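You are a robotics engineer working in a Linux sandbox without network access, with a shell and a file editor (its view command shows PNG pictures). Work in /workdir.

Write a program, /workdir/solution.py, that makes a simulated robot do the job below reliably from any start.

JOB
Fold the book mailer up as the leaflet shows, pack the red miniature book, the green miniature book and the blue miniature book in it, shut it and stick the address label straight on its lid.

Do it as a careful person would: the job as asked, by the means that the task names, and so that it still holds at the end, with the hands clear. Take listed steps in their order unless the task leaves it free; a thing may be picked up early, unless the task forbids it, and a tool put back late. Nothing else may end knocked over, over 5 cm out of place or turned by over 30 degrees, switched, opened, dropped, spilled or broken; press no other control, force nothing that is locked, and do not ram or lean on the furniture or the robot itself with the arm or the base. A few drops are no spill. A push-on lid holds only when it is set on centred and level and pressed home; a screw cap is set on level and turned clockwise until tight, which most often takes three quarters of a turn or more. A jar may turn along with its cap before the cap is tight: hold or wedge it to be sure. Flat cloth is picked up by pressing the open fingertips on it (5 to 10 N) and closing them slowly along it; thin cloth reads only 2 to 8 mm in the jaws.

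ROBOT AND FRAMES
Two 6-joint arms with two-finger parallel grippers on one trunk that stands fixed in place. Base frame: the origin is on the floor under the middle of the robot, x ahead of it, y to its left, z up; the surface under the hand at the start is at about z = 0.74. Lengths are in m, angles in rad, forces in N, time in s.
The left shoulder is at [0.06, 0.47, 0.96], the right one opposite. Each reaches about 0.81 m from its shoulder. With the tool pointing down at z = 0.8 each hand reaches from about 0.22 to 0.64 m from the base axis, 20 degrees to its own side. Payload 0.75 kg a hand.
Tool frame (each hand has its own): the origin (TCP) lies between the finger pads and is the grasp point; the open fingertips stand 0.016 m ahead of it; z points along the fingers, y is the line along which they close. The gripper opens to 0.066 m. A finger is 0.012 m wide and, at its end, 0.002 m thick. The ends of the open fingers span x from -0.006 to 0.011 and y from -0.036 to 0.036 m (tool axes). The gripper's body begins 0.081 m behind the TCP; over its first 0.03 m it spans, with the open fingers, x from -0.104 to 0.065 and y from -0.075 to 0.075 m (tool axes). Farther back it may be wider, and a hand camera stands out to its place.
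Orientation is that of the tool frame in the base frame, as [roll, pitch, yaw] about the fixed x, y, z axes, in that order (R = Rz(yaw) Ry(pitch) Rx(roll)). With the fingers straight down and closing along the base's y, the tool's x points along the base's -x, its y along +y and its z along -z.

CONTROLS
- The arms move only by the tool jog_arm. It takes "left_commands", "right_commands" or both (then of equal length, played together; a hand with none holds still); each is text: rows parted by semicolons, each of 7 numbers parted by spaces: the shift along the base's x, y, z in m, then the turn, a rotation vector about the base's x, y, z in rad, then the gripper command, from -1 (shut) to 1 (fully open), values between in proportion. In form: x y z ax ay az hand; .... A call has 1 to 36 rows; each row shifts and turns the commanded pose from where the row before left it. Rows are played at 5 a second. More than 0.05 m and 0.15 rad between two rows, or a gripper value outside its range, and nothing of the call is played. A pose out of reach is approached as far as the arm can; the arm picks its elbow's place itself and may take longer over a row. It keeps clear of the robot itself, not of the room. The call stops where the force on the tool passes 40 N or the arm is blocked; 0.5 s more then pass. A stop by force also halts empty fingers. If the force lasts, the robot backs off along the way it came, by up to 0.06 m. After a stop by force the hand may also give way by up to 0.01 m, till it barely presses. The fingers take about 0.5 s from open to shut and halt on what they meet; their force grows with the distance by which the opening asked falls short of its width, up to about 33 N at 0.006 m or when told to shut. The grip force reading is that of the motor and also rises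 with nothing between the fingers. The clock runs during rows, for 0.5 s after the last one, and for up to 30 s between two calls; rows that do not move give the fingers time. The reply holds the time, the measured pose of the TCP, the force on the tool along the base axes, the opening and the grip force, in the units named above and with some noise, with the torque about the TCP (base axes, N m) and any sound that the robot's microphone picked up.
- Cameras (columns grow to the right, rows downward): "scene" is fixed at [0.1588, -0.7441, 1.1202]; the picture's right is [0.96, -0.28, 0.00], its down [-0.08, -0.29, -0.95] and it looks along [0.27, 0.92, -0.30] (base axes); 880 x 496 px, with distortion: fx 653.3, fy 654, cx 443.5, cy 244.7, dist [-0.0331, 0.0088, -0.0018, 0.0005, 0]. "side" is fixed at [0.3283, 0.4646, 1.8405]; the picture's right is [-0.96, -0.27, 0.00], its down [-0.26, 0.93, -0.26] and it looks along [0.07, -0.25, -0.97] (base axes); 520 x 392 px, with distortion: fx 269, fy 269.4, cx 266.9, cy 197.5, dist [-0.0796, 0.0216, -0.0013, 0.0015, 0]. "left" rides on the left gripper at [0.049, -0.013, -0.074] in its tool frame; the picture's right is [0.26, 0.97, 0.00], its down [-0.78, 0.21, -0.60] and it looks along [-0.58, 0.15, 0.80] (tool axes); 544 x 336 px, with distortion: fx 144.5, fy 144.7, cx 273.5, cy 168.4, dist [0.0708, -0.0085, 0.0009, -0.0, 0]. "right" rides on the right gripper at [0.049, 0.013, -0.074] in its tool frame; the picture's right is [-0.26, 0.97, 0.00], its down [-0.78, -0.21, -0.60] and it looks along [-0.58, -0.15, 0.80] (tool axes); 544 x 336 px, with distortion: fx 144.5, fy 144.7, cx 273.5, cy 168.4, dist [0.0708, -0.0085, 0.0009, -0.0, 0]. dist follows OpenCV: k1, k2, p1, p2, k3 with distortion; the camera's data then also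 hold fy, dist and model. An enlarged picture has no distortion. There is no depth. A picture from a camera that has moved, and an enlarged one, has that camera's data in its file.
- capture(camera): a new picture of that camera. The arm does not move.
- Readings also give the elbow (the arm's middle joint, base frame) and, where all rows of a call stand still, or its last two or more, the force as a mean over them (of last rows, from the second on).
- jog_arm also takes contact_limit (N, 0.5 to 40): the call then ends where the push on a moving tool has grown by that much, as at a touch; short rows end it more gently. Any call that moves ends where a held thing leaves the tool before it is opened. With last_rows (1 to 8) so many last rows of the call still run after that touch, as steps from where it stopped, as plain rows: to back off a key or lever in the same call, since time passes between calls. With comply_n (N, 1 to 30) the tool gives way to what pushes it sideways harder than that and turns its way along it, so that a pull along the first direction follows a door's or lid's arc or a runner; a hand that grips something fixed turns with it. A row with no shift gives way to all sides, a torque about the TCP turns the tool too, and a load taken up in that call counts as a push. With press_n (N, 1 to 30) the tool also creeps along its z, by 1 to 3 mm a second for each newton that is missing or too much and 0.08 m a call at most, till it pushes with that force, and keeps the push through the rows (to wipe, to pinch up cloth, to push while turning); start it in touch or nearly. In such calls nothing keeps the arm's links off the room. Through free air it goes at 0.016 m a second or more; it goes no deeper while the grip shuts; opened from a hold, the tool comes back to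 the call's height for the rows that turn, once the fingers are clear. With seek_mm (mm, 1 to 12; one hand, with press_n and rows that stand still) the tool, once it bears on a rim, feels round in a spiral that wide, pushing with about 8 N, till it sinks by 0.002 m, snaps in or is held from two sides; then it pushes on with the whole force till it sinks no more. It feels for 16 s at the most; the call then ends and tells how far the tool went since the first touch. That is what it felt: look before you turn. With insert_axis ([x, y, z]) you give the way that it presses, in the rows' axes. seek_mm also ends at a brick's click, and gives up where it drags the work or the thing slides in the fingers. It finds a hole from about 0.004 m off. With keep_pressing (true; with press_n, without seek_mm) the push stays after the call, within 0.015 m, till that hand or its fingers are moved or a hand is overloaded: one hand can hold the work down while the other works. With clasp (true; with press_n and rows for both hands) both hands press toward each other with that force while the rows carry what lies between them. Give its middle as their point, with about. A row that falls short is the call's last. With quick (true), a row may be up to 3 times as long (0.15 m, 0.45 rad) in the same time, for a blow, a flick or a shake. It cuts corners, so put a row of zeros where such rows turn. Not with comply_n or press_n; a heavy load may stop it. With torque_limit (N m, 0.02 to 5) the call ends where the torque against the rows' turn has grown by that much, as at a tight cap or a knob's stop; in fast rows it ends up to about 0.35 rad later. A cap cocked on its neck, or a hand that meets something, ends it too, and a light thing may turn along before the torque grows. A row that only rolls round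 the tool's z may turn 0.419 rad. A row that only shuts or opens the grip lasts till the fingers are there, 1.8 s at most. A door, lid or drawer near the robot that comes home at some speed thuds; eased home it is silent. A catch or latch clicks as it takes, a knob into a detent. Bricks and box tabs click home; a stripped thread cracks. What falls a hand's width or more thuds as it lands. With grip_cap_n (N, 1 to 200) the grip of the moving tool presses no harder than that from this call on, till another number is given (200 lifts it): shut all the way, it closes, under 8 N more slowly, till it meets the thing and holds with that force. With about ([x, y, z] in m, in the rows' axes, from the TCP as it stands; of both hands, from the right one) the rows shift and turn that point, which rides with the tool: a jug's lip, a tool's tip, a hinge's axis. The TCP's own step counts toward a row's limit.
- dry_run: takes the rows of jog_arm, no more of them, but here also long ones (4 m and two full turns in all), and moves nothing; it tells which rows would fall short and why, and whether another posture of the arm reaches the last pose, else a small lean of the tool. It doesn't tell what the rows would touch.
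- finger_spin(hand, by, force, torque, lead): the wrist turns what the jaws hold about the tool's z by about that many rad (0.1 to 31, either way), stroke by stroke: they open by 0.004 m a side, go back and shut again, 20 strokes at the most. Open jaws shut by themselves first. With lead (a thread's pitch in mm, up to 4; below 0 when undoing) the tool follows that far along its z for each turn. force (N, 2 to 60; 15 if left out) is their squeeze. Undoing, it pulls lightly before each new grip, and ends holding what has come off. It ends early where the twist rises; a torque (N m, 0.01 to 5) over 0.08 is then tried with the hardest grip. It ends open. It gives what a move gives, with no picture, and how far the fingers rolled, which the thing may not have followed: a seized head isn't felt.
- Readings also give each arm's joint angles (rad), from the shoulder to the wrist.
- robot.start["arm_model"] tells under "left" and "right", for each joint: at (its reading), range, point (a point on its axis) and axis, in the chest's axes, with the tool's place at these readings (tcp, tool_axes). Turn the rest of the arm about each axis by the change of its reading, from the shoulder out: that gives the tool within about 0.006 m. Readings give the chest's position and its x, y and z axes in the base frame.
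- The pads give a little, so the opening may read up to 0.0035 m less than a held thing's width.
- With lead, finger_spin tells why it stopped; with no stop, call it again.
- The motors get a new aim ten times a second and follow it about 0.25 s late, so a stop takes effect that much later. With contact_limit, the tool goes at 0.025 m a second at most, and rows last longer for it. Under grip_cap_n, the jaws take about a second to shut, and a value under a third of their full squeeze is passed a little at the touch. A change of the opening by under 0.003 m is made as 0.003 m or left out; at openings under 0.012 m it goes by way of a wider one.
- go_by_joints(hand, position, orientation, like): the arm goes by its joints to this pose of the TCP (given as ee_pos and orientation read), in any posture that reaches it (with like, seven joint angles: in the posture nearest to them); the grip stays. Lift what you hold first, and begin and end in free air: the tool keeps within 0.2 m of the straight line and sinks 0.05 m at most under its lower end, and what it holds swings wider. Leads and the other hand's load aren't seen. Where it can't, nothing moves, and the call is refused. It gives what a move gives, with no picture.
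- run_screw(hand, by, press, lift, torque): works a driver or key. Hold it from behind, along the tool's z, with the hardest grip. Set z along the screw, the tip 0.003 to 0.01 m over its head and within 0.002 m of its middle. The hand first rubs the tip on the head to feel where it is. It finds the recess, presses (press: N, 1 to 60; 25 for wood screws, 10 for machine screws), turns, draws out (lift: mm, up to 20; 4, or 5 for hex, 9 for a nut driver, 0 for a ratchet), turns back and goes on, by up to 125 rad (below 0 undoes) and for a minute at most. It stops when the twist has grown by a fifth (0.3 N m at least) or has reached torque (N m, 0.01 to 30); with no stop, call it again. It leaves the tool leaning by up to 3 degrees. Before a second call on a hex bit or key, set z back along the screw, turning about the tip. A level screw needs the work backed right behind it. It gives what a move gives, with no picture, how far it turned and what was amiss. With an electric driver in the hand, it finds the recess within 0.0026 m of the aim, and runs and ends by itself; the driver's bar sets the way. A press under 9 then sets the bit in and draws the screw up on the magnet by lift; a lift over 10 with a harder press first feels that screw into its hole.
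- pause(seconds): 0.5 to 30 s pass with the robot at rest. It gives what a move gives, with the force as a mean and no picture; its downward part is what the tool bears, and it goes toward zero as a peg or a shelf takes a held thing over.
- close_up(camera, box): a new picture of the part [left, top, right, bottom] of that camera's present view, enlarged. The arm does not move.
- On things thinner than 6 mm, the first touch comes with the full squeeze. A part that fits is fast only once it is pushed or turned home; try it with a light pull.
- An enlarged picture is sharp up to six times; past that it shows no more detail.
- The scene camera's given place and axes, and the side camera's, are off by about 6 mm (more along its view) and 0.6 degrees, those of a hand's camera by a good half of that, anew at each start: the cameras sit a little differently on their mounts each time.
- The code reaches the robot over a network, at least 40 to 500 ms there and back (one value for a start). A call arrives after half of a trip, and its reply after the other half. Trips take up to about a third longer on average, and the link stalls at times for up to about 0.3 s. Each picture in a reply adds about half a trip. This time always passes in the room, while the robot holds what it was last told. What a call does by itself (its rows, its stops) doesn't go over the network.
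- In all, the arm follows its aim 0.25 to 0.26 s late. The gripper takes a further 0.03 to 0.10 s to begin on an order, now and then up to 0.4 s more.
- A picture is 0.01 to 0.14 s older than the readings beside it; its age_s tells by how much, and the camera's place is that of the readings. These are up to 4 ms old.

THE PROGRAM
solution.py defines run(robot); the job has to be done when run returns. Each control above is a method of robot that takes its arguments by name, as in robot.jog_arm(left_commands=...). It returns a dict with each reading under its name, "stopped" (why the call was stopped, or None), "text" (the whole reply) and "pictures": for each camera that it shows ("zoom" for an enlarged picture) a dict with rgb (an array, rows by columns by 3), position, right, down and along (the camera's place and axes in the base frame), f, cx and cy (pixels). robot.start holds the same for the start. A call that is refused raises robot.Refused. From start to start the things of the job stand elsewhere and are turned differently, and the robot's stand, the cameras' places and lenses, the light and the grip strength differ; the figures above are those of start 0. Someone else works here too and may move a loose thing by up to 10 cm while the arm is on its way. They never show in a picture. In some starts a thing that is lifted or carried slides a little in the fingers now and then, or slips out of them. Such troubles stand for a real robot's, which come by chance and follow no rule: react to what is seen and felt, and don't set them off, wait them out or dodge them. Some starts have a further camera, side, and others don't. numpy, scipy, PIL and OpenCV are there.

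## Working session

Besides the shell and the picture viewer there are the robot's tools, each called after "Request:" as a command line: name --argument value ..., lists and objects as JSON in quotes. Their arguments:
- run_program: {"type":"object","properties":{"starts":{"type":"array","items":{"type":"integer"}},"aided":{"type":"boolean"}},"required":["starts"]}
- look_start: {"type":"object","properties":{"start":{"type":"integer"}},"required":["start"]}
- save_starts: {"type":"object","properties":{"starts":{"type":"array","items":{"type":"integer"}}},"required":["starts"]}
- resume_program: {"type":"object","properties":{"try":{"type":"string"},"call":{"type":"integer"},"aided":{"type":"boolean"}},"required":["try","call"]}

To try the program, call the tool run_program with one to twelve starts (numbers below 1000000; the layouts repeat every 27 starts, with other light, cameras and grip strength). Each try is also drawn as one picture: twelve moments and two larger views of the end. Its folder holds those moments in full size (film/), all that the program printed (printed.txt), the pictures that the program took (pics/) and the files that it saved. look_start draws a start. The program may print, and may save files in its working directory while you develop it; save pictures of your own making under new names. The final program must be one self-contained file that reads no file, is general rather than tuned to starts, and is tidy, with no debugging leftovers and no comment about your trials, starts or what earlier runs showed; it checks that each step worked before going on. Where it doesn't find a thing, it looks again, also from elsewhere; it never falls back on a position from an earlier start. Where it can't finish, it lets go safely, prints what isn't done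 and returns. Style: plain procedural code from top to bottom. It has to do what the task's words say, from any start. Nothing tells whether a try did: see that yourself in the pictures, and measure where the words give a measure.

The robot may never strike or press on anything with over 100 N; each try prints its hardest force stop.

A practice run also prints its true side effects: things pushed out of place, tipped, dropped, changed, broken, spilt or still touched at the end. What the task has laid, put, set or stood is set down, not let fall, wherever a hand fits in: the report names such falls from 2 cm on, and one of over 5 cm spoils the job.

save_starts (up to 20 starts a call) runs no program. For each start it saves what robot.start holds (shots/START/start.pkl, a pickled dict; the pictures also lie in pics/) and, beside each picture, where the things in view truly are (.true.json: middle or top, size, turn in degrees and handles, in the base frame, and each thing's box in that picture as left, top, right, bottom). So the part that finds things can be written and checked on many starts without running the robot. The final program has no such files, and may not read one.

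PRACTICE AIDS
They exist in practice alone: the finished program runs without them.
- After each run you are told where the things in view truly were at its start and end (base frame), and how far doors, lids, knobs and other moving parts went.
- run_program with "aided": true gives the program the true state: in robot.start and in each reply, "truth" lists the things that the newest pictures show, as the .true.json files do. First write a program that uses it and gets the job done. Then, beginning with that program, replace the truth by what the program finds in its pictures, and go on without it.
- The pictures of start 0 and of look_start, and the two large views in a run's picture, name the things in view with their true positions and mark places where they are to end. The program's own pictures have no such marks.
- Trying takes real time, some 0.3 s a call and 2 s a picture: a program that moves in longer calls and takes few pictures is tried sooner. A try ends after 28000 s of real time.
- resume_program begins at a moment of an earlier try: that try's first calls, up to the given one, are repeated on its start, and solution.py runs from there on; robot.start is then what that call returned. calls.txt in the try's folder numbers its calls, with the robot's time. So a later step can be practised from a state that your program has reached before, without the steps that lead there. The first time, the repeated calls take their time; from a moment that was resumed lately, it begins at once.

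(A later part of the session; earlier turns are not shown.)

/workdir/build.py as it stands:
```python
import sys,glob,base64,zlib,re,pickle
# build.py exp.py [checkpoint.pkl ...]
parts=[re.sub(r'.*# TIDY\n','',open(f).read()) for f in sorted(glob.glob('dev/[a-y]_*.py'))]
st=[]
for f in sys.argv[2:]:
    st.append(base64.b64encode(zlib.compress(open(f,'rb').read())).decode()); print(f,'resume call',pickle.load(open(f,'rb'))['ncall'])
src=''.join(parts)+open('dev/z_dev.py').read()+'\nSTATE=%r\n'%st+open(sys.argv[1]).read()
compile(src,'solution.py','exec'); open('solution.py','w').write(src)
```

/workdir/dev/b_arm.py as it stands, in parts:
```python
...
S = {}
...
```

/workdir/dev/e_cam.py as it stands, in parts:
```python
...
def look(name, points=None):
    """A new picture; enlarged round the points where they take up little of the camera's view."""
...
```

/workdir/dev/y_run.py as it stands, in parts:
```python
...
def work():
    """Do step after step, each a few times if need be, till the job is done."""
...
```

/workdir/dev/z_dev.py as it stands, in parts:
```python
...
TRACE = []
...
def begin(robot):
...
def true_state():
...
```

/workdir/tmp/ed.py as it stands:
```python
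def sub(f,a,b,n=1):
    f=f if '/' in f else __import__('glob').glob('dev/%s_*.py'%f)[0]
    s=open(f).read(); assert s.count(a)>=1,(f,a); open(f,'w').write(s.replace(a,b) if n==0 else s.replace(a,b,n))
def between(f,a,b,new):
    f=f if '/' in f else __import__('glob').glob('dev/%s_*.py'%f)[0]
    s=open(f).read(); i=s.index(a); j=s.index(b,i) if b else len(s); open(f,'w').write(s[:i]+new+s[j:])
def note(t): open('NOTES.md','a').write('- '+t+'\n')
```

```bash
cd /workdir && cat dev/c_shape.py && cat dev/i_place.py
```

```text
# ---------------------------------------------------------------- the mailer's shape

HALF = 1.5 * MM


def make_panels():
    """The die-cut's panels, flat: u to the right, v toward the lid, in the card's middle plane."""
    panels = {}

    def add(name, parent, pivot, axis, outline):
        panels[name] = dict(parent=parent, pivot=np.array([*pivot, 0]) * MM, axis=np.array(axis, float),
                            outline=np.array(outline, float) * MM)

    def mirrored(half):
        return half + [(-u, v) for u, v in half[::-1]]

    notch = [(10.8 * np.cos(a), -114.3 + 11 * np.sin(a)) for a in np.radians([0, 30, 60, 88])]
    corner = [(64.3 + 23 * np.sin(a), 248 + 23 * np.cos(a)) for a in np.radians([0, 22.5, 45, 67.5, 90])]
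    add('base', None, (0, 51.5), (-1, 0, 0), mirrored([(103.2, 51.5), (103.2, -51.5)]))
    add('front', 'base', (0, -51.5), (-1, 0, 0), mirrored([(100.2, -51.5), (100.2, -114.3)] + notch))
    add('back', 'base', (0, 51.5), (1, 0, 0), mirrored([(100.2, 114.6), (100.2, 51.5)]))
    add('lid', 'back', (0, 114.6), (1, 0, 0), mirrored([(92.3, 214.3), (92.3, 114.6)]))
    add('tuck', 'lid', (0, 214.3), (1, 0, 0), mirrored(corner + [(87.3, 214.3)]))
    ear = [(100, 112.6), (122.8, 111), (147.3, 96.7), (147.3, 59.3), (143.4, 55), (100, 54.2)]
    for side, s in SIDE.items():
        for name, parent, outline in [
                ('back ear', 'back', ear),
                ('front ear', 'front', [(u, -v) for u, v in ear[::-1]]),
                ('outer', 'base', [(103.2, 51.5), (110, 52.9), (166.4, 52.9), (166.4, -52.9), (110, -52.9), (103.2, -51.5)]),
                ('top', side + ' outer', [(166.4, 48.7), (173.1, 48.7), (173.1, -48.7), (166.4, -48.7)]),
                ('inner', side + ' top', [(173.1, 48.6), (234.2, 45.7), (234.2, -45.7), (173.1, -48.6)]),
                ('wing', 'lid', [(92.1, 207.8), (146, 188.8), (146, 160), (138.4, 148), (128.5, 135), (118.6, 126.3),
                                 (110.2, 121.4), (100.2, 118.2), (92.1, 117.4)])]:
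            add(side + ' ' + name, parent, (s * outline[0][0], 0), (0, -s, 0), [(s * u, v) for u, v in outline][::s])
    return panels


PANELS = make_panels()


def panel_frames(folds):
    """For each panel, the rotation and shift that take its flat points to where the folds put them."""
    frames = {}
    for name, panel in PANELS.items():
        R, t = frames.get(panel['parent'], (np.eye(3), np.zeros(3)))
        r = turn(panel['axis'] * np.radians(folds.get(name, 0.0)))
        frames[name] = (R @ r, t + R @ (panel['pivot'] - r @ panel['pivot']))
    return frames


def box_frame(place=None):
    x, y, yaw = S['box'] if place is None else place
    return np.array([x, y, TABLE + HALF]), about_z(yaw)


def panel_points(outline, step=10 * MM):
    """Points that cover a flat panel."""
    x, y = np.meshgrid(*[np.arange(a, b, step) for a, b in zip(outline.min(0), outline.max(0))])
    inside = [p for p in np.c_[x.ravel(), y.ravel()] if cv2.pointPolygonTest(outline.astype('f4'), tuple(p), False) > 0]
    edges = [a + f * (b - a) for a, b in zip(outline, np.roll(outline, -1, 0))
             for f in np.arange(0, 1, step / np.linalg.norm(b - a))]
    return np.pad(np.array(inside + edges), ((0, 0), (0, 1)))


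def panel_chart():
    """Which panel lies at each millimetre of the flat blank, whose base is at the chart's middle."""
    chart = np.full((601, 601), -1, 'i2')
    for k, panel in enumerate(PANELS.values()):
        cv2.fillPoly(chart, [np.round((panel['outline'] / MM + 300) * 16).astype('i4')], k, shift=4)
    return chart


def panel_edges():
    """Points along the panels' edges: place, outward normal, own panel, and the panel beyond (-1 for none)."""
    edges = []
    for k, panel in enumerate(PANELS.values()):
        for a, b in zip(panel['outline'], np.roll(panel['outline'], -1, 0)):
            n = max(1, int(np.linalg.norm(b - a) / (4 * MM)))
            out = unit([a[1] - b[1], b[0] - a[0]])
            for x in a + (np.arange(n)[:, None] + 0.5) / n * (b - a):
                beyond = max(CHART[tuple(np.round(x / MM + d * out + 300).astype(int)[::-1])] for d in (2, 4))
                edges.append(([*x, 0], [*out, 0], k, beyond))
    return [np.array(column) for column in zip(*edges)]


def riders(name):
    """The panels that a crease carries along."""
    return [name] + [rider for child, panel in PANELS.items() if panel['parent'] == name for rider in riders(child)]


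COVER = {name: panel_points(panel['outline']) for name, panel in PANELS.items()}
CHART = panel_chart()
EDGE, EDGE_OUT, EDGE_PANEL, EDGE_BEYOND = panel_edges()
CARRIES = np.array([[other in riders(name) for other in PANELS] for name in PANELS])


def card_points(folds):
    """Points all over the folded mailer, in its own axes."""
    return np.concatenate([COVER[name] @ R.T + t for name, (R, t) in panel_frames(folds).items()])


# ---------------------------------------------------------------- keeping track of the mailer and making room for a step

PLACES = np.stack(np.meshgrid(np.arange(0.29, 0.445, 0.01), np.arange(-0.12, 0.245, 0.01),
                              np.radians(np.arange(-125, -54, 5))), -1).reshape(-1, 3)
AMPLE = 18 * MM
PINCHED_AT = 87.5
NOWHERE = np.zeros(3)


def fold(name):
    return S['folds'].get(name, 0.0)


def expect(folds):
    S['folds'] = {**S['folds'], **folds}


def views_of(cameras):
    o, B = box_frame()
    around = (np.r_[card_points(S['folds']), card_points({}) * 0.6] * 1.15) @ B.T + o
    return [make_view(look(name, around if name in HANDS else None), 3 if name in S['pinch'] else 1) for name in cameras]


def locate(*loose, untouched=False):
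    """Look at the mailer with the hands' cameras; the named creases may stand anywhere. Returns how far it has moved."""
    for hand in filter(wall_closed, HANDS):
        expect({hand + ' outer': 89, hand + ' top': 90, hand + ' inner': 90, 'back': 90, 'front': 90})
    views, before = views_of(HANDS), S['box']
    held = bool(S['pinch']) or any(S['push'][hand].any() for hand in HANDS)
    sure = held or untouched and distance(before, S['doubted']) < 8 * MM
    fit = best_fit(views, before, S['folds'], loose, untouched, sure)
    report(views, loose, fit)  # DEV
    if not (agrees(fit, 0.28) or sure and untouched):
        raise Trouble('the mailer does not look as expected')
    S['box'], S['folds'] = fit[:2]
    return distance(before, S['box'])


def confirm(*loose):
    """Look again just before touching the mailer. A doubt is not raised twice where a look from afar has settled it."""
    place = S['box']
    try:
        if locate(*loose, untouched=True) > 20 * MM:
            raise Trouble('the mailer has been moved')
    except Trouble:
        S['doubted'] = place
        raise


def parked(hand, place=None):
    for u, v in [(205, -20), (205, -60), (235, -80), (260, -120), (300, -150)]:
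        target = pose(hand, (u, v, 185), pointing(180, 23, 0), 66, place=place)
        if ease(hand, *target[:2]) > 0:
            break
    return target


def park(*hands):
    """Wait beside the mailer, looking at it, out of the other hand's way."""
    for hand in hands:
        if hand in S['pinch']:
            let_go(hand)
        if np.linalg.norm(parked(hand)[0] - aimed(hand)[0]) > 25 * MM or S['grip'][hand] < OPEN / 2:
            go({hand: parked(hand)})


def ease(hand, p, R):
    """How far tool poses lie within the arm's reach and the wrist's range, as a length."""
    wrist = p - 0.2 * R[..., 2] - S['model'][hand]['point'][1]
    span = np.linalg.norm(wrist, axis=-1)
    rise = np.arcsin(wrist[..., 2] / span) + np.arccos(np.clip((0.306 ** 2 + span ** 2 - 0.3 ** 2) / (0.612 * span), -1, 1))
    forearm = unit(wrist - 0.306 * (np.cos(rise)[..., None] * unit(wrist * [1, 1, 0]) + np.sin(rise)[..., None] * UP))
    bend = np.degrees(np.arccos((forearm * R[..., 2]).sum(-1)))
    twist = np.degrees(np.arccos(np.clip((unit(cross(forearm, R[..., 2])) * R[..., 1]).sum(-1), -1, 1)))
    return np.min([0.59 - span, (np.degrees(rise) - 10.7) * 4 * MM, (bend - 12) * 2 * MM, (172 - twist) * 2 * MM], 0)


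def at_places(points, places):
    """Points given in the mailer's axes, for each place of the mailer."""
    B = Rotation.from_euler('z', places[:, 2:]).as_matrix()
    return points @ B.transpose(0, 2, 1) + np.c_[places[:, :2], np.full(len(places), TABLE + HALF)][:, None]


def thinned(points, cell):
    return points[np.unique((points / cell).round(), axis=0, return_index=True)[1]]


def hands_room(stances, places):
    """For each place of the mailer, the least room that the hands have in the stances (hand, pose) on it."""
    o, B = box_frame()
    room, low = np.full(len(places), np.inf), []
    for hand, (p, R, gap, _) in stances:
        frame = at_places(np.r_[[p - o], p - o + R.T] @ B, places)
        room = np.minimum(room, ease(hand, frame[:, 0], (frame[:, 1:] - frame[:, :1]).transpose(0, 2, 1)))
        low += [[*(p - o + R @ ball[:3]) @ B, ball[3]] for ball in tool_balls(gap)]
    low = thinned(np.array([ball for ball in low if ball[2] - ball[3] < 0.11]), 12 * MM)
    within = room > -AMPLE
    middles = at_places(low[:, :3], places[within])
    gaps = [to_thing(middles, ROBOT_STAND) - 12 * MM] + [to_thing(middles, thing) for thing in S['things'].values()]
    room[within] = np.minimum(room[within], (np.min(gaps, 0) - low[:, 3]).min(1))
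    return room


def card_room(places):
    """For each place of the mailer, its distance from the other things."""
    frames = panel_frames(S['folds']).values()
    edges = np.concatenate([EDGE[EDGE_PANEL == k] @ R.T + t for k, (R, t) in enumerate(frames)])
    points = at_places(thinned(edges[edges[:, 2] < 0.1], 20 * MM), places)
    return np.min([to_thing(points, thing).min(1) for thing in [ROBOT_STAND, *S['things'].values()]], 0)


def pinch_place(hand):
    """Where along the front wall a hand takes it: near its own corner, unless a wing stands there or soon will."""
    return -20 if len(S['packed']) == len(COLOURS) or fold(hand + ' wing') > 45 else 52


def on_front(hand, height=34, force=0, gap=0, v=-51.5, place=None):
    """The pose that pinches the front wall, a little short of upright so that the inner walls get past its rim."""
    out = turn([np.radians(90 - PINCHED_AT), 0, 0])
    point = (S['pinch'].get(hand, pinch_place(hand)), v + 32 * out[1, 2], height)
    return pose(hand, point, out @ facing(pointing(180, 25)[:, 2], (0, 1, 0)), gap, push=(0, 0, -force), place=place)


def pinch_stances(hand):
    return [(hand, on_front(hand, 85, 0, 44)), (hand, on_front(hand, gap=44))]


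def steady_front(hand):
    """Pinch the front wall upright and press the mailer onto the table with it."""
    if S['pinch'].get(hand) == pinch_place(hand):
        return
    park(OTHER[hand])
    if hand in S['pinch']:
        let_go(hand)

    def over(height):
        return on_front(hand, height, 0, 44, swung('front', fold('front'), (0, -114, 0))[0][1])

    go({hand: over(90)}, True)
    confirm()
    move(hand, over(85), over(55), on_front(hand, gap=44), speed=0.08)
    move(hand, *[on_front(hand, gap=gap) for gap in (25, 8, 0, 0, 0)], on_front(hand, force=10))
    if jaws(hand) < 1.2:
        raise Trouble('the front wall is not between the fingers')
    S['pinch'][hand] = pinch_place(hand)
    expect({'front': PINCHED_AT})


def carry(hand, target):
    """Draw the mailer to another place by its pinched front wall."""
    start, idle = S['box'], OTHER[hand]
    steady_front(hand)
    go({idle: parked(idle, max(start, target, key=lambda place: -SIDE[idle] * place[1]))})
    move(hand, *[on_front(hand, 37, place=start + part * (target - start)) for part in np.linspace(0, 1, 6)],
         on_front(hand, place=target), on_front(hand, force=10, place=target), speed=0.08)
    S['box'] = target
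    park(idle)


def on_flap(hand, height, force=0, place=None):
    if fold('lid') >= 20:
        return pose(hand, (80 if fold('lid') > 68 else 98.5, -20, height + 62.5), pointing(180, 30, 90), push=(0, 0, -force), place=place)
    for v, lean in [(83, 15), (20, 15), (20, 28), (-30, 28)][int(fold('back') >= 8):]:
        if ease(hand, *pose(hand, (135, v, 20), pointing(160, lean))[:2]) > 5 * MM:
            break
    return pose(hand, (135, v, height), pointing(160, lean), push=(0, 0, -force), place=place)


def slide(target):
    """Slide the mailer over the table with a fingertip at either side, on a flat flap, on the top of a side wall or on the lid."""
    def together(*stages):
        if play({hand: glide(hand, [on_flap(hand, *stage) for stage in stages]) for hand in HANDS}):
            raise Trouble('the mailer does not slide')

    go({hand: on_flap(hand, 20 + fold('base')) for hand in HANDS}, True)
    confirm()
    start = S['box']
    together((20, 0), (5, 0), (3.5, 6))
    together(*[(3.5, 6, start + part * (target - start)) for part in np.linspace(0, 1, 2 + int(distance(start, target) / 0.007))[1:]])
    ends = {hand: on_flap(hand, 3.5, 6, target) for hand in HANDS}
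    play({hand: glide(hand, [(end[0] + np.clip(1.2 * lag(hand, end), -0.02, 0.02) * [1, 1, 0], *end[1:])]) for hand, end in ends.items()})
    S['box'] = target
    expect({'base': 0})
    unload(*HANDS, rise=30)


def best_place(stances, moving):
    """The place with most room for the stances that is near, square and free to go to: its merit, room and the place."""
    places = np.r_[[S['box']], PLACES[PLACES[:, 0] > S['nearest']]]
    room = hands_room(stances, places)
    room[1:] = np.minimum(room[1:], hands_room(moving, places[1:]) + AMPLE / 2)
    chosen = np.r_[0, 1 + np.argsort(-room[1:])[:2500]]
    places, clear = places[chosen], card_room(places[chosen])
    room = np.minimum(room[chosen], clear)
    merit = np.minimum(room, AMPLE) - 0.025 * distance(places, S['box']) - 0.015 * np.abs(places[:, 2] + np.pi / 2)
    merit[0] += 7 * MM
    for k in np.argsort(-merit):
        if card_room(places[0] + np.linspace(0, 1, 8)[:, None] * (places[k] - places[0])).min() >= min(clear[0], 8 * MM) - MM:
            return merit[k], room[k], places[k] if k else None


def bring(stances, hands):
    """Move the mailer to where one of the hands has room for a step with stances(hand); returns that hand."""
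    for _ in range(4):
        plans = []
        for hand in hands:
            movers = [OTHER[hand], hand] if fold('front') > 60 and fold('lid') < 20 else [None]
            movers.sort(key=lambda mover: mover and hands_room(pinch_stances(mover), S['box'][None])[0] < 0)
            moving = pinch_stances(movers[0]) if movers[0] else [(each, on_flap(each, 4)) for each in HANDS]
            plans.append((*best_place(stances(hand), moving), hand, movers[0]))
        _, room, target, hand, mover = max(plans, key=lambda plan: plan[0])
        print('   plan', stances.__name__, hand, '%.0f' % (room / MM), None if target is None else (target * [1000, 1000, 57.3]).round())  # DEV
        if target is None:
            break
        carry(mover, target) if mover else slide(target)
        locate('base')
    return hand
```

```bash
cd /workdir && cat dev/d_way.py && cat > exp/t.py <<'E'
def run(robot):
    global STOP
    STOP = lambda name, n: name != 'crease the back wall' or n == 2
    robot = begin(robot)
    S['gauge'] = (S['box'].copy(), S['box'].copy())
    S['truth'] = []; look('side' if 'side' in S['lens'] else 'scene'); S['gauge'] = (S['box'].copy(), true_state()[0])
    TRACE.extend(['scene', 'right', 'back', 'left back ear'])
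    try:
        work()
    except SystemExit: pass
E
python3 build.py exp/t.py runs/118_start152/ck_159.pkl
```

```text
# ---------------------------------------------------------------- ways through free air

FINGER_BALLS = np.array([(3.5, 1.5, 13, 5), (3.5, 5, 2, 9), (2, 10, -14, 15), (0, 14, -38, 23), (0, 14, -62, 24)]) * MM
HAND_BALLS = np.array([(0, y, -86, 25) for y in (-58, -29, 0, 29, 58)] + [(x, y, -94, 11) for x in (-25, 25) for y in (-69, 69)] + [
    (54, 0, -80, 27), (-55, 0, -115, 33), (-88, 0, -115, 33), (0, 0, -130, 50), (0, 0, -190, 38)]) * MM
ROBOT_STAND = dict(place=np.array([-0.13, 0.0, 0.0]), size=np.array([0.6, 1.6, 0.09]))


def tool_balls(gap):
    """The fingers and the gripper's body as balls in the tool's axes: x, y, z, radius."""
    finger = FINGER_BALLS + [0, gap / 2, 0, 0]
    return np.r_[finger, finger * [1, -1, 1, 1], HAND_BALLS]


def balls(hand, q, gap):
    """The hand with what it holds and the forearm as balls: middles and radii."""
    p, R = true_pose(hand, q)
    joints = chain(hand, q)[2]
    local = np.r_[tool_balls(gap), S['load'][hand]]
    forearm = joints[2] + np.linspace(0, 0.85, 7)[:, None] * (joints[4] - joints[2])
    return np.r_[p + local[:, :3] @ R.T, forearm], np.r_[local[:, 3], [0.032] * 7]


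def to_thing(points, thing):
    """Distances of points from an upright box that stands on the table."""
    x, y, yaw = thing['place']
    d = np.abs((points - [x, y, TABLE]) @ about_z(yaw)) - thing['size'] * [0.5, 0.5, 1]
    return np.linalg.norm(np.maximum(d, 0), axis=-1) + np.minimum(d.max(-1), 0)


def to_card(points):
    o, B = box_frame()
    return cKDTree(card_points(S['folds']) @ B.T + o).query(points)[0]


def clearances(hand, rows):
    """For each row, how far the arm is from the mailer, the other arm, the room's wall, the table and what stands on it."""
    middles, radii = map(np.array, zip(*[balls(hand, q, gap) for q, gap, _ in rows]))
    other, sizes = balls(OTHER[hand], S['aim'].get(OTHER[hand], S['q'][OTHER[hand]]), S['grip'][OTHER[hand]])
    gaps = [to_card(middles) - 3 * MM, middles[..., 2] - TABLE, S['wall'] - middles[..., 1], to_thing(middles, ROBOT_STAND) - 10 * MM,
            (np.linalg.norm(middles[..., None, :] - other, axis=-1) - sizes).min(-1) - 5 * MM]
    return (np.min(gaps + [to_thing(middles, thing) for thing in S['things'].values()], 0) - radii).min(1)


def route(hand, p, R, gap=None):
    """Rows to a tool pose: straight if that is clear, else by way of places higher up or farther out."""
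    gap = S['grip'][hand] if gap is None else gap
    q0, q1 = S['aim'][hand], posture(hand, p, R)
    ends = clearances(hand, [(q0, S['grip'][hand], FREE), (q1, gap, FREE)])

    def asides(q):
        P, Q = true_pose(hand, q)
        out = np.array([0, -SIDE[hand], 0.3])
        ways = [(0.0, q)]
        for shift in (0.04 * UP, -0.05 * Q[:, 2], 0.09 * UP, 0.1 * out, 0.15 * UP, 0.1 * out + 0.1 * UP, 0.2 * out,
                      0.18 * out + 0.14 * UP, 0.08 * UP - [0.08, 0, 0]):
            ways.append((np.linalg.norm(shift), true_solve(hand, P + shift, Q, q)))
        return [(length, aside) for length, aside in ways if aside is not None and aside[4] > 0.05]

    def margin(rows, first, last):
        """The least room to spare, where less is asked close to the ends of the way."""
        places = np.array([chain(hand, q)[0] for q, _, _ in rows])
        asked = [15 * MM + 0 * places[:, 0]]
        for q, room, counts in ((q0, ends[0], first), (q1, ends[1], last)):
            asked += [room - 3 * MM + 0.15 * np.linalg.norm(places - chain(hand, q)[0], axis=1)] * counts
        return (clearances(hand, rows) - np.min(asked, 0)).min()

    best = (-np.inf, None)
    for _, a, b in sorted(((da + db, a, b) for da, a in asides(q0) for db, b in asides(q1)), key=lambda way: way[0]):
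        stops = [q0] + [a] * (a is not q0) + [b] * (b is not q1) + [q1]
        rows = [row for start, end in zip(stops, stops[1:]) for row in swing(hand, start, end, gap)]
        room = margin(rows, 1, 1)
        if room > best[0] + 1 * MM:
            best = (room, rows)
        if room >= 0:
            break
    if best[0] < 0: print('   tight route', hand, best[0] / MM, ends / MM)  # DEV
    return best[1]


def go(targets, exact=False):
    """Move the hands one after the other through free air to (place, axes[, opening])."""
    for hand, target in targets.items():
        recover(hand)
        stopped = play({hand: route(hand, *target[:3])})
        if stopped:
            raise Trouble(stopped)
    if exact:
        settle(list(targets))


def move(hand, *poses, **pace):
    """Lead a hand in straight lines through poses."""
    stopped = play({hand: glide(hand, poses, **pace)})
    if stopped:
        raise Trouble(stopped)


def press(hand, *poses, **pace):
    """Lead a hand through poses that press on something; a stop by force only shows that it presses, and is returned."""
    return play({hand: glide(hand, poses, **pace)})


def lag(hand, target):
    return target[0] - true_pose(hand, S['q'][hand])[0]


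def creep(hand, poses, ahead=FREE):
    """Lead a loaded hand through poses one by one, aiming ahead by what it lags; returns how far ahead that is at the end."""
    for target in poses:
        move(hand, (target[0] + ahead, *target[1:]), speed=0.05)
        ahead = ahead + 0.8 * lag(hand, target)
        ahead /= max(1, np.linalg.norm(ahead) / (20 * MM))
    return ahead


def jaws(hand):
    return S['reply'][hand + '_finger_gap'] / MM


def limit_grip(hand, force):
    if S['cap'][hand] != force:
        play({hand: [(S['aim'][hand], S['grip'][hand], S['push'][hand])]}, grip_cap_n=force)
        S['cap'][hand] = force


def drawn_back(target, by):
    """A pose drawn back along the fingers by so many mm."""
    return target[0] - by * MM * target[1][:, 2], target[1], target[2], FREE


def aimed(hand):
    return (*true_pose(hand, S['aim'][hand]), S['grip'][hand], FREE)


def withdraw(hand, by):
    move(hand, drawn_back(aimed(hand), by), speed=0.12)


def unload(*hands, rise=18):
    """Take the push off the fingertips, then lift them straight up."""
    rows = {}
    for hand in hands:
        p, R, gap, _ = aimed(hand)
        p = np.r_[true_pose(hand, S['q'][hand])[0][:2], p[2]]
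        rows[hand] = glide(hand, [(p + height * MM * UP, R, gap, FREE) for height in (0, 4, rise)], 0.1)
    play(rows)


def let_go(hand, gap=40, by=60):
    """Take the push off, open the fingers and draw them back."""
    p, R, grip, _ = aimed(hand)
    move(hand, (p, R, grip, FREE), *[(p, R, gap * MM, FREE)] * 3)
    S['pinch'].pop(hand, None)
    withdraw(hand, by)


# ---------------------------------------------------------------- poses on the mailer
# Steps are written for the right hand, in mm from the middle of the base, and mirrored for the left.


def own_side(hand, place=None):
    """The mailer's origin on the table and its axes, mirrored so that u points to this hand's side."""
    o, B = box_frame(place)
    return o - HALF * UP, B * [SIDE[hand], 1, 1]


def pose(hand, point, axes, gap=0.0, finger=0, push=(0, 0, 0), place=None):
    """Tool pose with the fingertips (or one of them) at a point (u, v, height) on the hand's own side."""
    o, B = own_side(hand, place)
    R = B @ axes
    return (o + B @ np.array(point, float) * MM - R @ (TIP + [0, finger * gap * MM / 2, 0]), R * [1, SIDE[hand], 1],
            gap * MM, B @ np.array(push, float))


def tip_of(hand, target, finger=0):
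    o, B = own_side(hand)
    return B.T @ (target[0] + target[1] @ (TIP + [0, SIDE[hand] * finger * target[2] / 2, 0]) - o) / MM


def tip(hand, finger=0):
    """Where the fingertips (or one of them) are: u, v and height in mm, on the hand's own side."""
    return tip_of(hand, (*true_pose(hand, S['q'][hand]), S['grip'][hand]), finger)


def lower_finger(axes):
    return -np.sign(axes[2, 1])


def swung(name, angle, point):
    """Where a point (u, v, height in mm) of the flat blank gets to as one crease folds, and the turn."""
    panel = PANELS[name]
    r, pivot = turn(panel['axis'] * np.radians(angle)), (panel['pivot'] + HALF * UP) / MM
    return pivot + r @ (np.array(point, float) - pivot), r


def facing(along, closing):
    """Tool axes with the fingers along one direction and closing as nearly as possible along another."""
    z = unit(along)
    x = unit(cross(np.asarray(closing, float), z))
    return np.array([x, cross(z, x), z]).T


def follow(hand, path, start, end, finger=0, speed=0.05, within=1.0, stray=None):
    """Lead a fingertip along path(angle) until it has truly come to the end; False if it does not."""
    goal = tip_of(hand, path(end), finger)
    tangent = tip_of(hand, path(end + 0.5), finger) - tip_of(hand, path(end - 0.5), finger)
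    aim = end
    for _ in range(5):
        move(hand, *[path(a) for a in np.linspace(start, aim, 2 + int(abs(aim - start) / 6))[1:]], speed=speed)
        miss = goal - tip(hand, finger)
        behind = miss @ tangent / (tangent @ tangent)
        if stray is not None and miss @ stray < -1:
            return False
        if behind < within:
            return True
        start, aim = aim, min(aim + 1.3 * behind, end + 35)
    return behind < 3 * within
runs/118_start152/ck_159.pkl resume call 159
```

Request:
resume_program --try "118_start152" --call 159 --aided true

```text
start 152: the program ran to its end; ended at 302 s after 126 calls; force stops 1, the hardest at 42 N; side effects: none; picture: runs/119_start152/film.png
truly, at the start (base frame, m): book mailer middle [0.374, 0.081, 0.741], turned -115.0 degrees; miniature book middle [0.492, 0.41, 0.76], turned -76.0 degrees; book mailer inside top [0.378, 0.079, 0.743], turned -115.0 degrees; miniature book middle [0.595, 0.441, 0.76], turned -73.0 degrees; miniature book middle [0.698, 0.473, 0.76], turned -70.0 degrees; address label middle [0.364, -0.325, 0.815], turned -111.0 degrees; book mailer right outer wall middle [0.318, -0.042, 0.741], turned to -0.0 degrees (shut 90.0, open 0.0); book mailer right back ear middle [0.397, -0.065, 0.741], turned to 0.0 degrees (shut 90.0, open 0.0); book mailer right wall top middle [0.303, -0.073, 0.741], turned to -0.0 degrees (shut 90.0, open 0.0); book mailer right inner wall middle [0.289, -0.104, 0.741], turned to -0.0 degrees (shut 90.0, open 0.0); book mailer right front ear middle [0.249, 0.004, 0.741], turned to -0.0 degrees (shut 90.0, open 0.0); book mailer back wall middle [0.45, 0.046, 0.741], turned to -0.0 degrees (shut 90.0, open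 0.0); book mailer right lid wing middle [0.475, -0.092, 0.741], turned to 0.0 degrees (shut 90.0, open 0.0); book mailer front wall middle [0.299, 0.115, 0.741], turned to 0.0 degrees (shut 90.0, open 0.0); book mailer lid middle [0.523, 0.012, 0.741], turned to -0.0 degrees (shut 90.0, open 0.0); book mailer left front ear middle [0.351, 0.226, 0.741], turned to -0.0 degrees (shut 90.0, open 0.0)
truly, at the end (base frame, m): book mailer middle [0.429, 0.061, 0.742], turned -93.0 degrees; miniature book middle [0.492, 0.41, 0.76], turned -76.0 degrees; book mailer inside top [0.433, 0.06, 0.743], turned -93.0 degrees; miniature book middle [0.595, 0.441, 0.76], turned -73.0 degrees; miniature book middle [0.698, 0.473, 0.76], turned -70.0 degrees; address label middle [0.364, -0.325, 0.815], turned -111.0 degrees; book mailer right lid wing middle [0.52, -0.059, 0.845], turned to 11.1 degrees (shut 90.0, open 0.0); book mailer left lid wing middle [0.541, 0.169, 0.84], turned to -16.6 degrees (shut 90.0, open 0.0); book mailer left inner wall middle [0.44, 0.264, 0.742], turned to -0.2 degrees (shut 90.0, open 0.0); book mailer left front ear middle [0.365, 0.182, 0.769], turned to -36.9 degrees (shut 90.0, open 0.0); book mailer right inner wall middle [0.419, -0.143, 0.742], turned to 0.4 degrees (shut 90.0, open 0.0); book mailer right front ear middle [0.353, -0.053, 0.769], turned to -37.9 degrees (shut 90.0, open 0.0); book mailer left wall top middle [0.438, 0.23, 0.742], turned to -0.2 degrees (shut 90.0, open 0.0); book mailer right wall top middle [0.421, -0.109, 0.742], turned to -0.3 degrees (shut 90.0, open 0.0); book mailer left back ear middle [0.503, 0.179, 0.767], turned to -11.0 degrees (shut 90.0, open 0.0); book mailer right back ear middle [0.491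, -0.065, 0.767], turned to -10.9 degrees (shut 90.0, open 0.0)
truly, parts that move: book mailer right outer wall turns from 90 (shut) to 0 (open) degrees: -0 at the start, -0.1 to 1.6 on the way, -0 at the end; book mailer right back ear turns from 90 (shut) to 0 (open) degrees: 0 at the start, -28.3 to 0.1 on the way, -10.9 at the end; book mailer right wall top turns from 90 (shut) to 0 (open) degrees: -0 at the start, -0.4 to 0.1 on the way, -0.3 at the end; book mailer right inner wall turns from 90 (shut) to 0 (open) degrees: -0 at the start, -0 to 0.4 on the way, 0.4 at the end; book mailer right front ear turns from 90 (shut) to 0 (open) degrees: -0 at the start, -74 to -0 on the way, -37.9 at the end; book mailer back wall turns from 90 (shut) to 0 (open) degrees: -0 at the start, -0 to 118.5 on the way, 75.4 at the end; book mailer right lid wing turns from 90 (shut) to 0 (open) degrees: 0 at the start, 0 to 11.1 on the way, 11.1 at the end; book mailer front wall turns from 90 (shut) to 0 (open) degrees: 0 at the start, 0 to 159.9 on the way, 79.6 at the end
```

```bash
cd /workdir && cut -c1-200 runs/119_start152/out.txt; ls runs/119_start152/pics | grep png | tr '\n' ' '
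```

```text
>> crease the back wall [160, 240s] 428,59,-93 B88 F96 LBE-14 LFE-39 LW-24 L-5 RBE-13 RFE-39
   plan crease_stances left 28 None
  161 park:1249 box 0,-0,0 B85 F92 LBE-11 LFE-38 LW-12 RBE-11 RFE-38 RW11 | l [203, -21, 184] g66.1 F[2, -9, -2]
  166 crease_back:1571 box -0,-0,-0 B85 F91 LBE-14 LFE-38 LW-12 RBE-11 RFE-38 RW11 | r [196, 2, 89] g59.9 F[9, -9, 0]
  173 hold:1415 box -0,-0,0 B85 F91 LBE-14 LFE-38 LW-12 RBE-11 RFE-38 RW11 | r [195, 0, 3] g59.9 F[3, -4, 7]
  180 hold:1417 box -0,-0,0 B85 F92 LBE-14 LFE-38 LW-12 RBE-11 RFE-38 RW11 | r [195, 0, 3] g59.6 F[6, -5, 24]
  187 crease_back:1575 box 0,-0,-0 B85 F92 LBE-11 LFE-39 LW-12 RBE-11 RFE-38 | l [169, 38, 111] g50.1 F[1, -8, 2]
  192 crease_back:1576 box 0,-0,-0 B85 F92 LBE-11 LFE-39 LW-12 RBE-11 RFE-38 | l [164, 26, 94] g50.1 F[0, 3, 3]
  197 crease_back:1576 box 0,-0,-0 B85 F92 LBE-11 LFE-39 LW-12 RBE-11 RFE-38 | l [165, 27, 94] g50.1 F[1, -9, 3]
  202 crease_back:1576 box 0,-0,-0 B85 F92 LBE-11 LFE-39 LW-12 RBE-11 RFE-38 | l [167, 28, 94] g50.1 F[1, -7, 3]
  207 crease_back:1576 box 0,-0,-0 B85 F92 LBE-11 LFE-39 LW-12 RBE-11 RFE-38 | l [165, 27, 94] g50.1 F[1, -8, 3]
    ~ 213 crease_back/c m[0,0,0] n140 s0.73 B88 | e[0,0,0] LW=-12(-12)
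  214 crease_back:1579 box 0,-0,-0 B75 F92 LBE-11 LFE-39 LW-17 RBE-11 RFE-38 | l [77, 48, 97] g14.0 F[2, -8, 3]
  217 crease_back:1580 box 0,-0,-0 B76 F92 LBE-11 LFE-38 LW-17 L-5 RBE-11 RFE-38 | l [80, -14, 70] g19.0 F[-3, 9, -6]
  222 bear_down:1519 box 0,-0,-0 B76 F90 LBE-11 LFE-38 LW-24 L-6 RBE-11 RFE-38 | l [84, -26, 50] g21.8 F[0, 2, 5]
  227 bear_down:1519 box 0,-0,-0 B76 F84 LBE-11 LFE-38 LW-24 L-6 RBE-11 RFE-38 | l [88, -33, 34] g22.1 F[1, 0, 4]
  232 bear_down:1519 box 0,-0,-0 B76 F80 LBE-11 LFE-38 LW-24 L-6 RBE-11 RFE-38 | l [89, -36, 27] g21.8 F[0, 2, 4]
  237 bear_down:1519 box 0,-0,-0 B76 F80 LBE-11 LFE-38 LW-24 L-6 RBE-11 RFE-38 | l [91, -36, 19] g21.6 F[1, 3, 7]
  242 bear_down:1519 box 0,-1,0 B76 F80 LBE-11 LFE-37 LW-24 L-6 RBE-11 RFE-38 | l [94, -38, 12] g21.3 F[2, 2, 5]
  247 bear_down:1519 box 0,-1,0 B77 F80 LBE-11 LFE-37 LW-24 L-6 RBE-11 RFE-38 | l [95, -38, 9] g21.3 F[2, 2, 8]
  252 bear_down:1519 box 0,-1,0 B77 F80 LBE-11 LFE-37 LW-24 L-6 RBE-11 RFE-38 | l [95, -38, 9] g21.3 F[2, 2, 8]
  257 bear_down:1519 box 0,-1,0 B77 F80 LBE-11 LFE-37 LW-24 L-6 RBE-11 RFE-38 | l [95, -38, 9] g21.3 F[3, 2, 8]
  262 crease_back:1582 box 0,-2,0 B66 F80 LBE-11 LFE-39 LW-17 RBE-11 RFE-38 | l [163, 61, 93] g40.0 F[-1, 12, -7]
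  267 crease_back:1585 box 0,-2,0 B66 F79 LBE-11 LFE-39 LW-17 RBE-11 RFE-38 | r [197, 2, 61] g59.9 F[0, 1, -7]
  272 park:1249 box 0,-2,0 B66 F79 LBE-40 LFE-37 LW-17 RBE-11 RFE-38 RW11 | l [204, -21, 186] g66.1 F[-2, 11, 0]
  279 park:1249 box 0,-2,0 B66 F79 LBE-11 LFE-37 LW-17 RBE-11 RFE-38 RW11 | r [205, -17, 187] g66.1 F[-10, 11, -1]
    ~ 285 crease_back m[0,-2,0] n461 s0.73 B68 F81 LW-22 LBE-14 RBE-13 | e[0,0,0] RW=11(-8)
>> crease the back wall #2 [285, 301s] 427,59,-93 B68 F81 LBE-14 LFE-37 LW-22 L-6 RBE-13 RFE-37
189_right.png 190_side.png 193_scene.png 194_right.png 195_zoom.png 196_zoom.png 198_scene.png 199_right.png 200_zoom.png 201_zoom.png 202_zoom.png 203_zoom.png 205_scene.png 206_right.png 207_zoom.png 208_zoom.png 209_zoom.png 210_zoom.png 212_scene.png 213_right.png 214_zoom.png 215_zoom.png 216_zoom.png 217_zoom.png 219_scene.png 220_right.png 221_zoom.png 222_zoom.png 224_scene.png 225_right.png 226_zoom.png 227_zoom.png 229_scene.png 230_right.png 231_zoom.png 232_zoom.png 234_scene.png 235_right.png 236_zoom.png 237_zoom.png 239_scene.png 240_right.png 241_zoom.png 242_zoom.png 243_left.png 244_right.png 246_scene.png 247_right.png 249_scene.png 250_right.png 251_zoom.png 252_zoom.png 254_scene.png 255_right.png 256_zoom.png 257_zoom.png 259_scene.png 260_right.png 261_zoom.png 262_zoom.png 264_scene.png 265_right.png 266_zoom.png 267_zoom.png 269_scene.png 270_right.png 271_zoom.png 272_zoom.png 274_scene.png 275_right.png 276_zoom.png 277_zoom.png 279_scene.png 280_right.png 281_zoom.png 282_zoom.png 284_scene.png 285_right.png 286_zoom.png 287_zoom.png 289_scene.png 290_right.png 291_zoom.png 292_zoom.png 294_scene.png 295_right.png 296_zoom.png 297_zoom.png 299_scene.png 300_right.png 301_zoom.png 302_zoom.png 304_scene.png 305_right.png 306_zoom.png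 307_zoom.png 308_zoom.png 309_zoom.png 311_scene.png 312_right.png 313_zoom.png 314_zoom.png 315_left.png 316_right.png 
```

```bash
cd /workdir && python3 - <<'E'
exec(open('tmp/ed.py').read())
note("152: re-crease MISSED the lid: wing bent back (-12) lies behind the fork's rear finger (round_lid assumed wing +7)")
E
cat > exp/t.py <<'E'
_crease_back = crease_back
def crease_back(hand=None):
    TRACE.extend(['scene', 'right', 'back', 'left back ear'])
    _crease_back(hand)
def run(robot):
    global STOP
    STOP = lambda name, n: name != 'raise the front wall' or n == 2
    robot = begin(robot)
    S['gauge'] = (S['box'].copy(), S['box'].copy())
    S['truth'] = []; look('side' if 'side' in S['lens'] else 'scene'); S['gauge'] = (S['box'].copy(), true_state()[0])
    try:
        work()
    except SystemExit: pass
E
python3 build.py exp/t.py runs/118_start152/ck_082.pkl
```

```text
runs/118_start152/ck_082.pkl resume call 82
```

Request:
resume_program --try "118_start152" --call 82 --aided true

```text
start 152: the program ran to its end; ended at 246 s after 154 calls; force stops 0; side effects: none; picture: runs/120_start152/film.png
truly, at the start (base frame, m): book mailer middle [0.374, 0.081, 0.741], turned -115.0 degrees; miniature book middle [0.492, 0.41, 0.76], turned -76.0 degrees; book mailer inside top [0.378, 0.079, 0.743], turned -115.0 degrees; miniature book middle [0.595, 0.441, 0.76], turned -73.0 degrees; miniature book middle [0.698, 0.473, 0.76], turned -70.0 degrees; address label middle [0.364, -0.325, 0.815], turned -111.0 degrees; book mailer right outer wall middle [0.318, -0.042, 0.741], turned to -0.0 degrees (shut 90.0, open 0.0); book mailer right back ear middle [0.397, -0.065, 0.741], turned to 0.0 degrees (shut 90.0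, open 0.0); book mailer right wall top middle [0.303, -0.073, 0.741], turned to -0.0 degrees (shut 90.0, open 0.0); book mailer right inner wall middle [0.289, -0.104, 0.741], turned to -0.0 degrees (shut 90.0, open 0.0); book mailer right front ear middle [0.249, 0.004, 0.741], turned to -0.0 degrees (shut 90.0, open 0.0); book mailer back wall middle [0.45, 0.046, 0.741], turned to -0.0 degrees (shut 90.0, open 0.0); book mailer right lid wing middle [0.475, -0.092, 0.741], turned to 0.0 degrees (shut 90.0, open 0.0); book mailer front wall middle [0.299, 0.115, 0.741], turned to 0.0 degrees (shut 90.0, open 0.0); book mailer lid middle [0.523, 0.012, 0.741], turned to -0.0 degrees (shut 90.0, open 0.0); book mailer left front ear middle [0.351, 0.226, 0.741], turned to -0.0 degrees (shut 90.0, open 0.0)
truly, at the end (base frame, m): book mailer middle [0.412, 0.063, 0.742], turned -86.0 degrees; miniature book middle [0.492, 0.41, 0.76], turned -76.0 degrees; book mailer inside top [0.416, 0.063, 0.743], turned -86.0 degrees; miniature book middle [0.595, 0.441, 0.76], turned -73.0 degrees; miniature book middle [0.698, 0.473, 0.76], turned -70.0 degrees; address label middle [0.364, -0.325, 0.815], turned -111.0 degrees; book mailer left lid wing middle [0.487, 0.183, 0.85], turned to -16.8 degrees (shut 90.0, open 0.0); book mailer right lid wing middle [0.498, -0.046, 0.852], turned to -0.0 degrees (shut 90.0, open 0.0); book mailer left inner wall middle [0.397, 0.266, 0.742], turned to -0.0 degrees (shut 90.0, open 0.0); book mailer right inner wall middle [0.427, -0.14, 0.742], turned to 0.4 degrees (shut 90.0, open 0.0); book mailer right front ear middle [0.351, -0.06, 0.769], turned to -35.2 degrees (shut 90.0, open 0.0); book mailer left wall top middle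 [0.4, 0.232, 0.742], turned to 0.1 degrees (shut 90.0, open 0.0); book mailer left back ear middle [0.473, 0.187, 0.768], turned to -31.1 degrees (shut 90.0, open 0.0); book mailer right wall top middle [0.425, -0.106, 0.742], turned to -0.3 degrees (shut 90.0, open 0.0); book mailer left front ear middle [0.334, 0.176, 0.769], turned to -35.2 degrees (shut 90.0, open 0.0); book mailer left outer wall middle [0.403, 0.198, 0.742], turned to -0.1 degrees (shut 90.0, open 0.0)
truly, parts that move: book mailer right outer wall turns from 90 (shut) to 0 (open) degrees: -0 at the start, -0.1 to 1.4 on the way, -0.1 at the end; book mailer right back ear turns from 90 (shut) to 0 (open) degrees: 0 at the start, -65.2 to 0.1 on the way, -31.1 at the end; book mailer right wall top turns from 90 (shut) to 0 (open) degrees: -0 at the start, -0.4 to 0.1 on the way, -0.3 at the end; book mailer right inner wall turns from 90 (shut) to 0 (open) degrees: -0 at the start, -0 to 0.5 on the way, 0.4 at the end; book mailer right front ear turns from 90 (shut) to 0 (open) degrees: -0 at the start, -71.5 to -0 on the way, -35.2 at the end; book mailer back wall turns from 90 (shut) to 0 (open) degrees: -0 at the start, -0 to 44.6 on the way, 35.1 at the end; book mailer right lid wing turns from 90 (shut) to 0 (open) degrees: 0 at the start, 0 to 0.1 on the way, -0 at the end; book mailer front wall turns from 90 (shut) to 0 (open) degrees: 0 at the start, 0 to 159.3 on the way, 90.8 at the end
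```

```bash
cd /workdir && cut -c1-200 runs/120_start152/out.txt; ls runs/120_start152/pics | grep -E "scene|right" | grep png | tr '\n' ' '; echo; grep -h "crease_back m\|STOP.*bear_down" runs/11[68]_start*/out.txt | cut -c1-150
```

```text
>> raise the front wall [83, 118s] 362,60,-94 B34 LW9
   plan front_stances right 25 [410.  60. -90.]
    ~ 90 aise_front/bring/slide/c m[0,0,0] n58 s0.43  | e[0,0,0] 
    ~ 96 raise_front/bring m[-1,0,-1] n178 s0.94 tilt0 | e[-1,0,0] 
   plan front_stances right 26 None
    ~ 103 raise_front/c m[-1,0,0] n175 s0.68 tilt1 | e[-2,0,0] 
    ~ 111 raise_front m[-1,5,2] n115 s0.61  | e[-4,0,0] 
    ~ 132 raise_front m[3,7,0] n175 s0.75 F89 LFE-40 RFE-40 | e[0,1,0] 
  133 crease_back:1571 box 0,-1,-0 B30 F91 LFE-35 LW9 RFE-35 | r [195, -2, 89] g59.9 F[8, -10, 2]
  136 hold:1415 box 0,-1,-0 B30 F91 LFE-35 LW9 RFE-35 | r [196, -1, 3] g60.2 F[1, 1, 10]
  139 hold:1417 box 0,-1,-0 B30 F91 LFE-35 LW9 RFE-35 | r [196, -1, 3] g59.6 F[5, -6, 26]
  142 crease_back:1574 box 0,-1,-0 B30 F91 LFE-35 LW9 RFE-35 | l [63, 26, 91] g0.0 F[-1, 1, -7]
  145 crease_back:1575 box 0,-1,-0 B31 F91 LFE-40 LW9 RFE-35 | l [171, 39, 109] g49.6 F[-3, 11, -5]
  150 crease_back:1576 box 0,-1,-0 B31 F91 LFE-40 LW9 RFE-35 | l [156, 113, 66] g49.6 F[2, -10, 4]
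  155 crease_back:1576 box 0,-1,-0 B31 F91 LFE-40 LW9 RFE-35 | l [155, 114, 66] g49.6 F[3, -10, 4]
    ~ 161 rease_back/crease_back/c m[1,-1,0] n158 s0.80 B31 | e[0,0,0] 
   misfit 5
  162 crease_back:1579 box -0,1,-0 B35 F93 LFE-40 LW22 RFE-35 | l [73, 124, 51] g14.0 F[-4, 7, -7]
  165 crease_back:1580 box -2,-12,3 B115 F90 LFE-35 LW-7 RFE-35 | l [91, -4, 70] g18.8 F[-1, 11, -4]
  170 crease_back:1580 box -2,-12,3 B123 F90 LFE-35 LW-16 RFE-40 | l [88, -14, 62] g19.9 F[1, 2, 6]
  175 bear_down:1519 box -2,-12,3 B133 F90 LFE-35 LW-25 RFE-40 | l [87, -22, 53] g21.6 F[-1, 2, 8]
  180 bear_down:1519 box -2,-12,3 B139 F90 LBE-5 LFE-35 LW-30 L-4 RBE-5 RFE-40 | l [87, -25, 44] g22.1 F[1, 1, 12]
  185 bear_down:1519 box -2,-12,3 B145 F90 LBE-17 LFE-35 LW-39 RBE-17 RFE-40 | l [86, -28, 37] g23.2 F[1, 0, 13]
  190 bear_down:1519 box -2,-12,3 B147 F91 LBE-25 LFE-35 LW-41 RBE-25 RFE-40 | l [86, -30, 33] g23.2 F[3, 1, 21]
  195 bear_down:1519 box -2,-12,3 B150 F88 LBE-32 LFE-35 LW-42 L-5 RBE-32 RFE-40 | l [85, -31, 31] g23.0 F[5, -3, 27]
  200 bear_down:1519 box -2,-12,3 B153 F82 LBE-44 LFE-35 LW-43 L-7 RBE-44 RFE-40 | l [85, -32, 28] g23.0 F[5, -1, 28]
  205 bear_down:1519 box -2,-12,3 B157 F78 LBE-58 LFE-35 LW-42 L-12 RBE-58 RFE-40 | l [86, -35, 24] g23.2 F[2, -1, 24]
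  210 bear_down:1519 box -2,-12,3 B159 F78 LBE-65 LFE-35 LW-40 L-15 RBE-65 RFE-40 | l [85, -35, 22] g23.5 F[1, -1, 21]
  215 crease_back:1582 box -2,-13,3 B77 F79 LBE-31 LFE-40 LW-17 RBE-31 RFE-35 | l [164, 60, 92] g39.8 F[-2, 10, -8]
  220 crease_back:1585 box -2,-13,3 B78 F78 LBE-31 LFE-40 LW-17 RBE-31 RFE-35 | r [197, 0, 62] g59.9 F[0, 0, -8]
  225 park:1249 box -2,-13,3 B77 F78 LBE-31 LFE-40 LW-17 RBE-31 RFE-35 | l [205, -20, 185] g65.8 F[-4, 11, -2]
  230 park:1249 box -2,-13,3 B77 F78 LBE-31 LFE-35 LW-17 RBE-40 RFE-35 | r [204, -20, 186] g66.1 F[-5, 5, -3]
    ~ 236 /crease_back/crease_back m[-2,-12,3] n491 s0.74 B79 F81 LW-15 LBE-36 RBE-33 | e[0,0,0] 
>> fold the left back ear in [236, 245s] 410,61,-86 B79 F81 LBE-36 LFE-39 LW-15 RBE-33 RFE-37
110_right.png 117_right.png 125_right.png 134_right.png 158_right.png 161_scene.png 162_right.png 164_scene.png 165_right.png 167_scene.png 168_right.png 170_scene.png 171_right.png 173_scene.png 174_right.png 178_scene.png 179_right.png 183_scene.png 184_right.png 188_right.png 190_scene.png 191_right.png 193_scene.png 194_right.png 198_scene.png 199_right.png 203_scene.png 204_right.png 208_scene.png 209_right.png 213_scene.png 214_right.png 218_scene.png 219_right.png 223_scene.png 224_right.png 228_scene.png 229_right.png 233_scene.png 234_right.png 238_scene.png 239_right.png 243_scene.png 244_right.png 248_scene.png 249_right.png 253_scene.png 254_right.png 258_scene.png 259_right.png 263_right.png 
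    ~ 191 raise_front/crease_back m[2,-11,-3] n476 s0.70 B81 F83 RW-10 LBE-32 RBE-28
    ~ 159 raise_front/crease_back m[-2,-13,3] n501 s0.73 B82 F84 LW-15 LBE-34 RBE-33
    ~ 158 raise_front/crease_back m[-2,-18,5] n429 s0.68 B76 F90 LW-14 LBE-19 RBE-16
    ~ 158 raise_front/crease_back m[3,-11,-3] n492 s0.73 B80 F82 RW-11 LBE-27 RBE-23
    ~ 159 raise_front/crease_back m[2,-9,-2] n545 s0.74 B84 F82 RW-19 LBE-27 RBE-26
    ~ 157 raise_front/crease_back m[-1,-7,2] n483 s0.72 B84 F73 LW-23 LBE-40 RBE-37
    ~ 159 raise_front/crease_back m[0,-9,2] n505 s0.69 B83 F81 LW-24 LBE-29 RBE-30
    ~ 158 raise_front/crease_back m[-2,-9,2] n535 s0.72 B84 F82 LW-15 LBE-30 RBE-32
    ~ 157 raise_front/crease_back m[2,-8,-2] n542 s0.75 B85 F83 RW-15 LBE-29 RBE-24
    ~ 163 raise_front/crease_back m[4,-16,-4] n494 s0.72 B77 F83 RW-13 LBE-31 RBE-29
    ~ 173 raise_front/crease_back m[-1,-12,3] n545 s0.82 B79 F81 LW-13 LBE-26 RBE-29
    ~ 157 raise_front/crease_back m[2,-8,-2] n550 s0.75 B84 F83 RW-17 LBE-31 RBE-29
   STOP 150 bear_down:1519 stopped in row 3 (right hand): t {'right': 3} ('r', [84, -32, 39], [-5.6, -5.8, 5.8], [47, 37, 98, 63, 26, -128])
    ~ 161 raise_front/crease_back m[2,-18,-5] n406 s0.67 B78 F94 RW-3 LBE-9 RBE-12
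    ~ 189 crease_back m[-2,-9,2] n479 s0.68 B81 F81 LW-13 LBE-28 RBE-31
   STOP 148 bear_down:1519 stopped in row 2 (left hand): th {'left': 3} ('l', [85, -32, 39], [-2.3, 2.1, 3.7], [30, 29, 116, 74, 34, -160])
    ~ 159 raise_front/crease_back m[2,13,-3] n347 s0.60 B88 F96 LW-24 LBE-14 RBE-13
    ~ 184 crease_back m[-1,-2,0] n457 s0.73 B68 F81 LW-21 LBE-14 RBE-13
    ~ 210 crease_back m[0,-2,0] n446 s0.72 B64 F80 LW-18 LBE-10 RBE-10
    ~ 158 raise_front/crease_back m[-2,-11,3] n525 s0.73 B81 F82 LW-14 LBE-26 RBE-25
    ~ 162 raise_front/crease_back m[-2,-17,4] n493 s0.75 B76 F85 LW-13 LBE-24 RBE-20
    ~ 189 crease_back m[0,-1,0] n510 s0.77 B73 F81 LW-21 LBE-20 RBE-18
    ~ 215 crease_back m[0,-2,0] n468 s0.75 B72 F81 LW-23 LBE-19 RBE-17
    ~ 159 raise_front/crease_back m[1,-8,-2] n547 s0.78 B83 F82 RW-17 LBE-26 RBE-23
   STOP 161 bear_down:1519 stopped in row 3 (right hand): t {'right': 3} ('r', [82, -33, 40], [-4.5, -4.8, 4.6], [41, 36, 101, 67, 30, -136])
    ~ 172 raise_front/crease_back m[2,-18,-5] n447 s0.74 B76 F94 RW-8 LBE-13 RBE-14
    ~ 203 crease_back m[-3,-13,3] n517 s0.74 B78 F79 LW-15 LBE-28 RBE-38
    ~ 159 raise_front/crease_back m[2,-10,-3] n555 s0.79 B81 F82 RW-14 LBE-26 RBE-22
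    ~ 162 raise_front/crease_back m[0,8,2] n435 s0.68 B90 F97 RW-24 LBE-15 RBE-12
    ~ 202 crease_back m[-1,-4,1] n590 s0.77 B87 F82 LW-19 LBE-34 RBE-31
    ~ 158 raise_front/crease_back m[2,-8,-2] n527 s0.74 B86 F83 RW-16 LBE-29 RBE-26
    ~ 164 raise_front/crease_back m[-1,-12,3] n523 s0.78 B81 F82 LW-18 LBE-28 RBE-23
    ~ 156 raise_front/crease_back m[3,-12,-3] n500 s0.72 B80 F82 RW-14 LBE-30 RBE-26
    ~ 168 raise_front/crease_back m[-1,-9,2] n502 s0.73 B82 F82 LW-10 LBE-22 RBE-22
```

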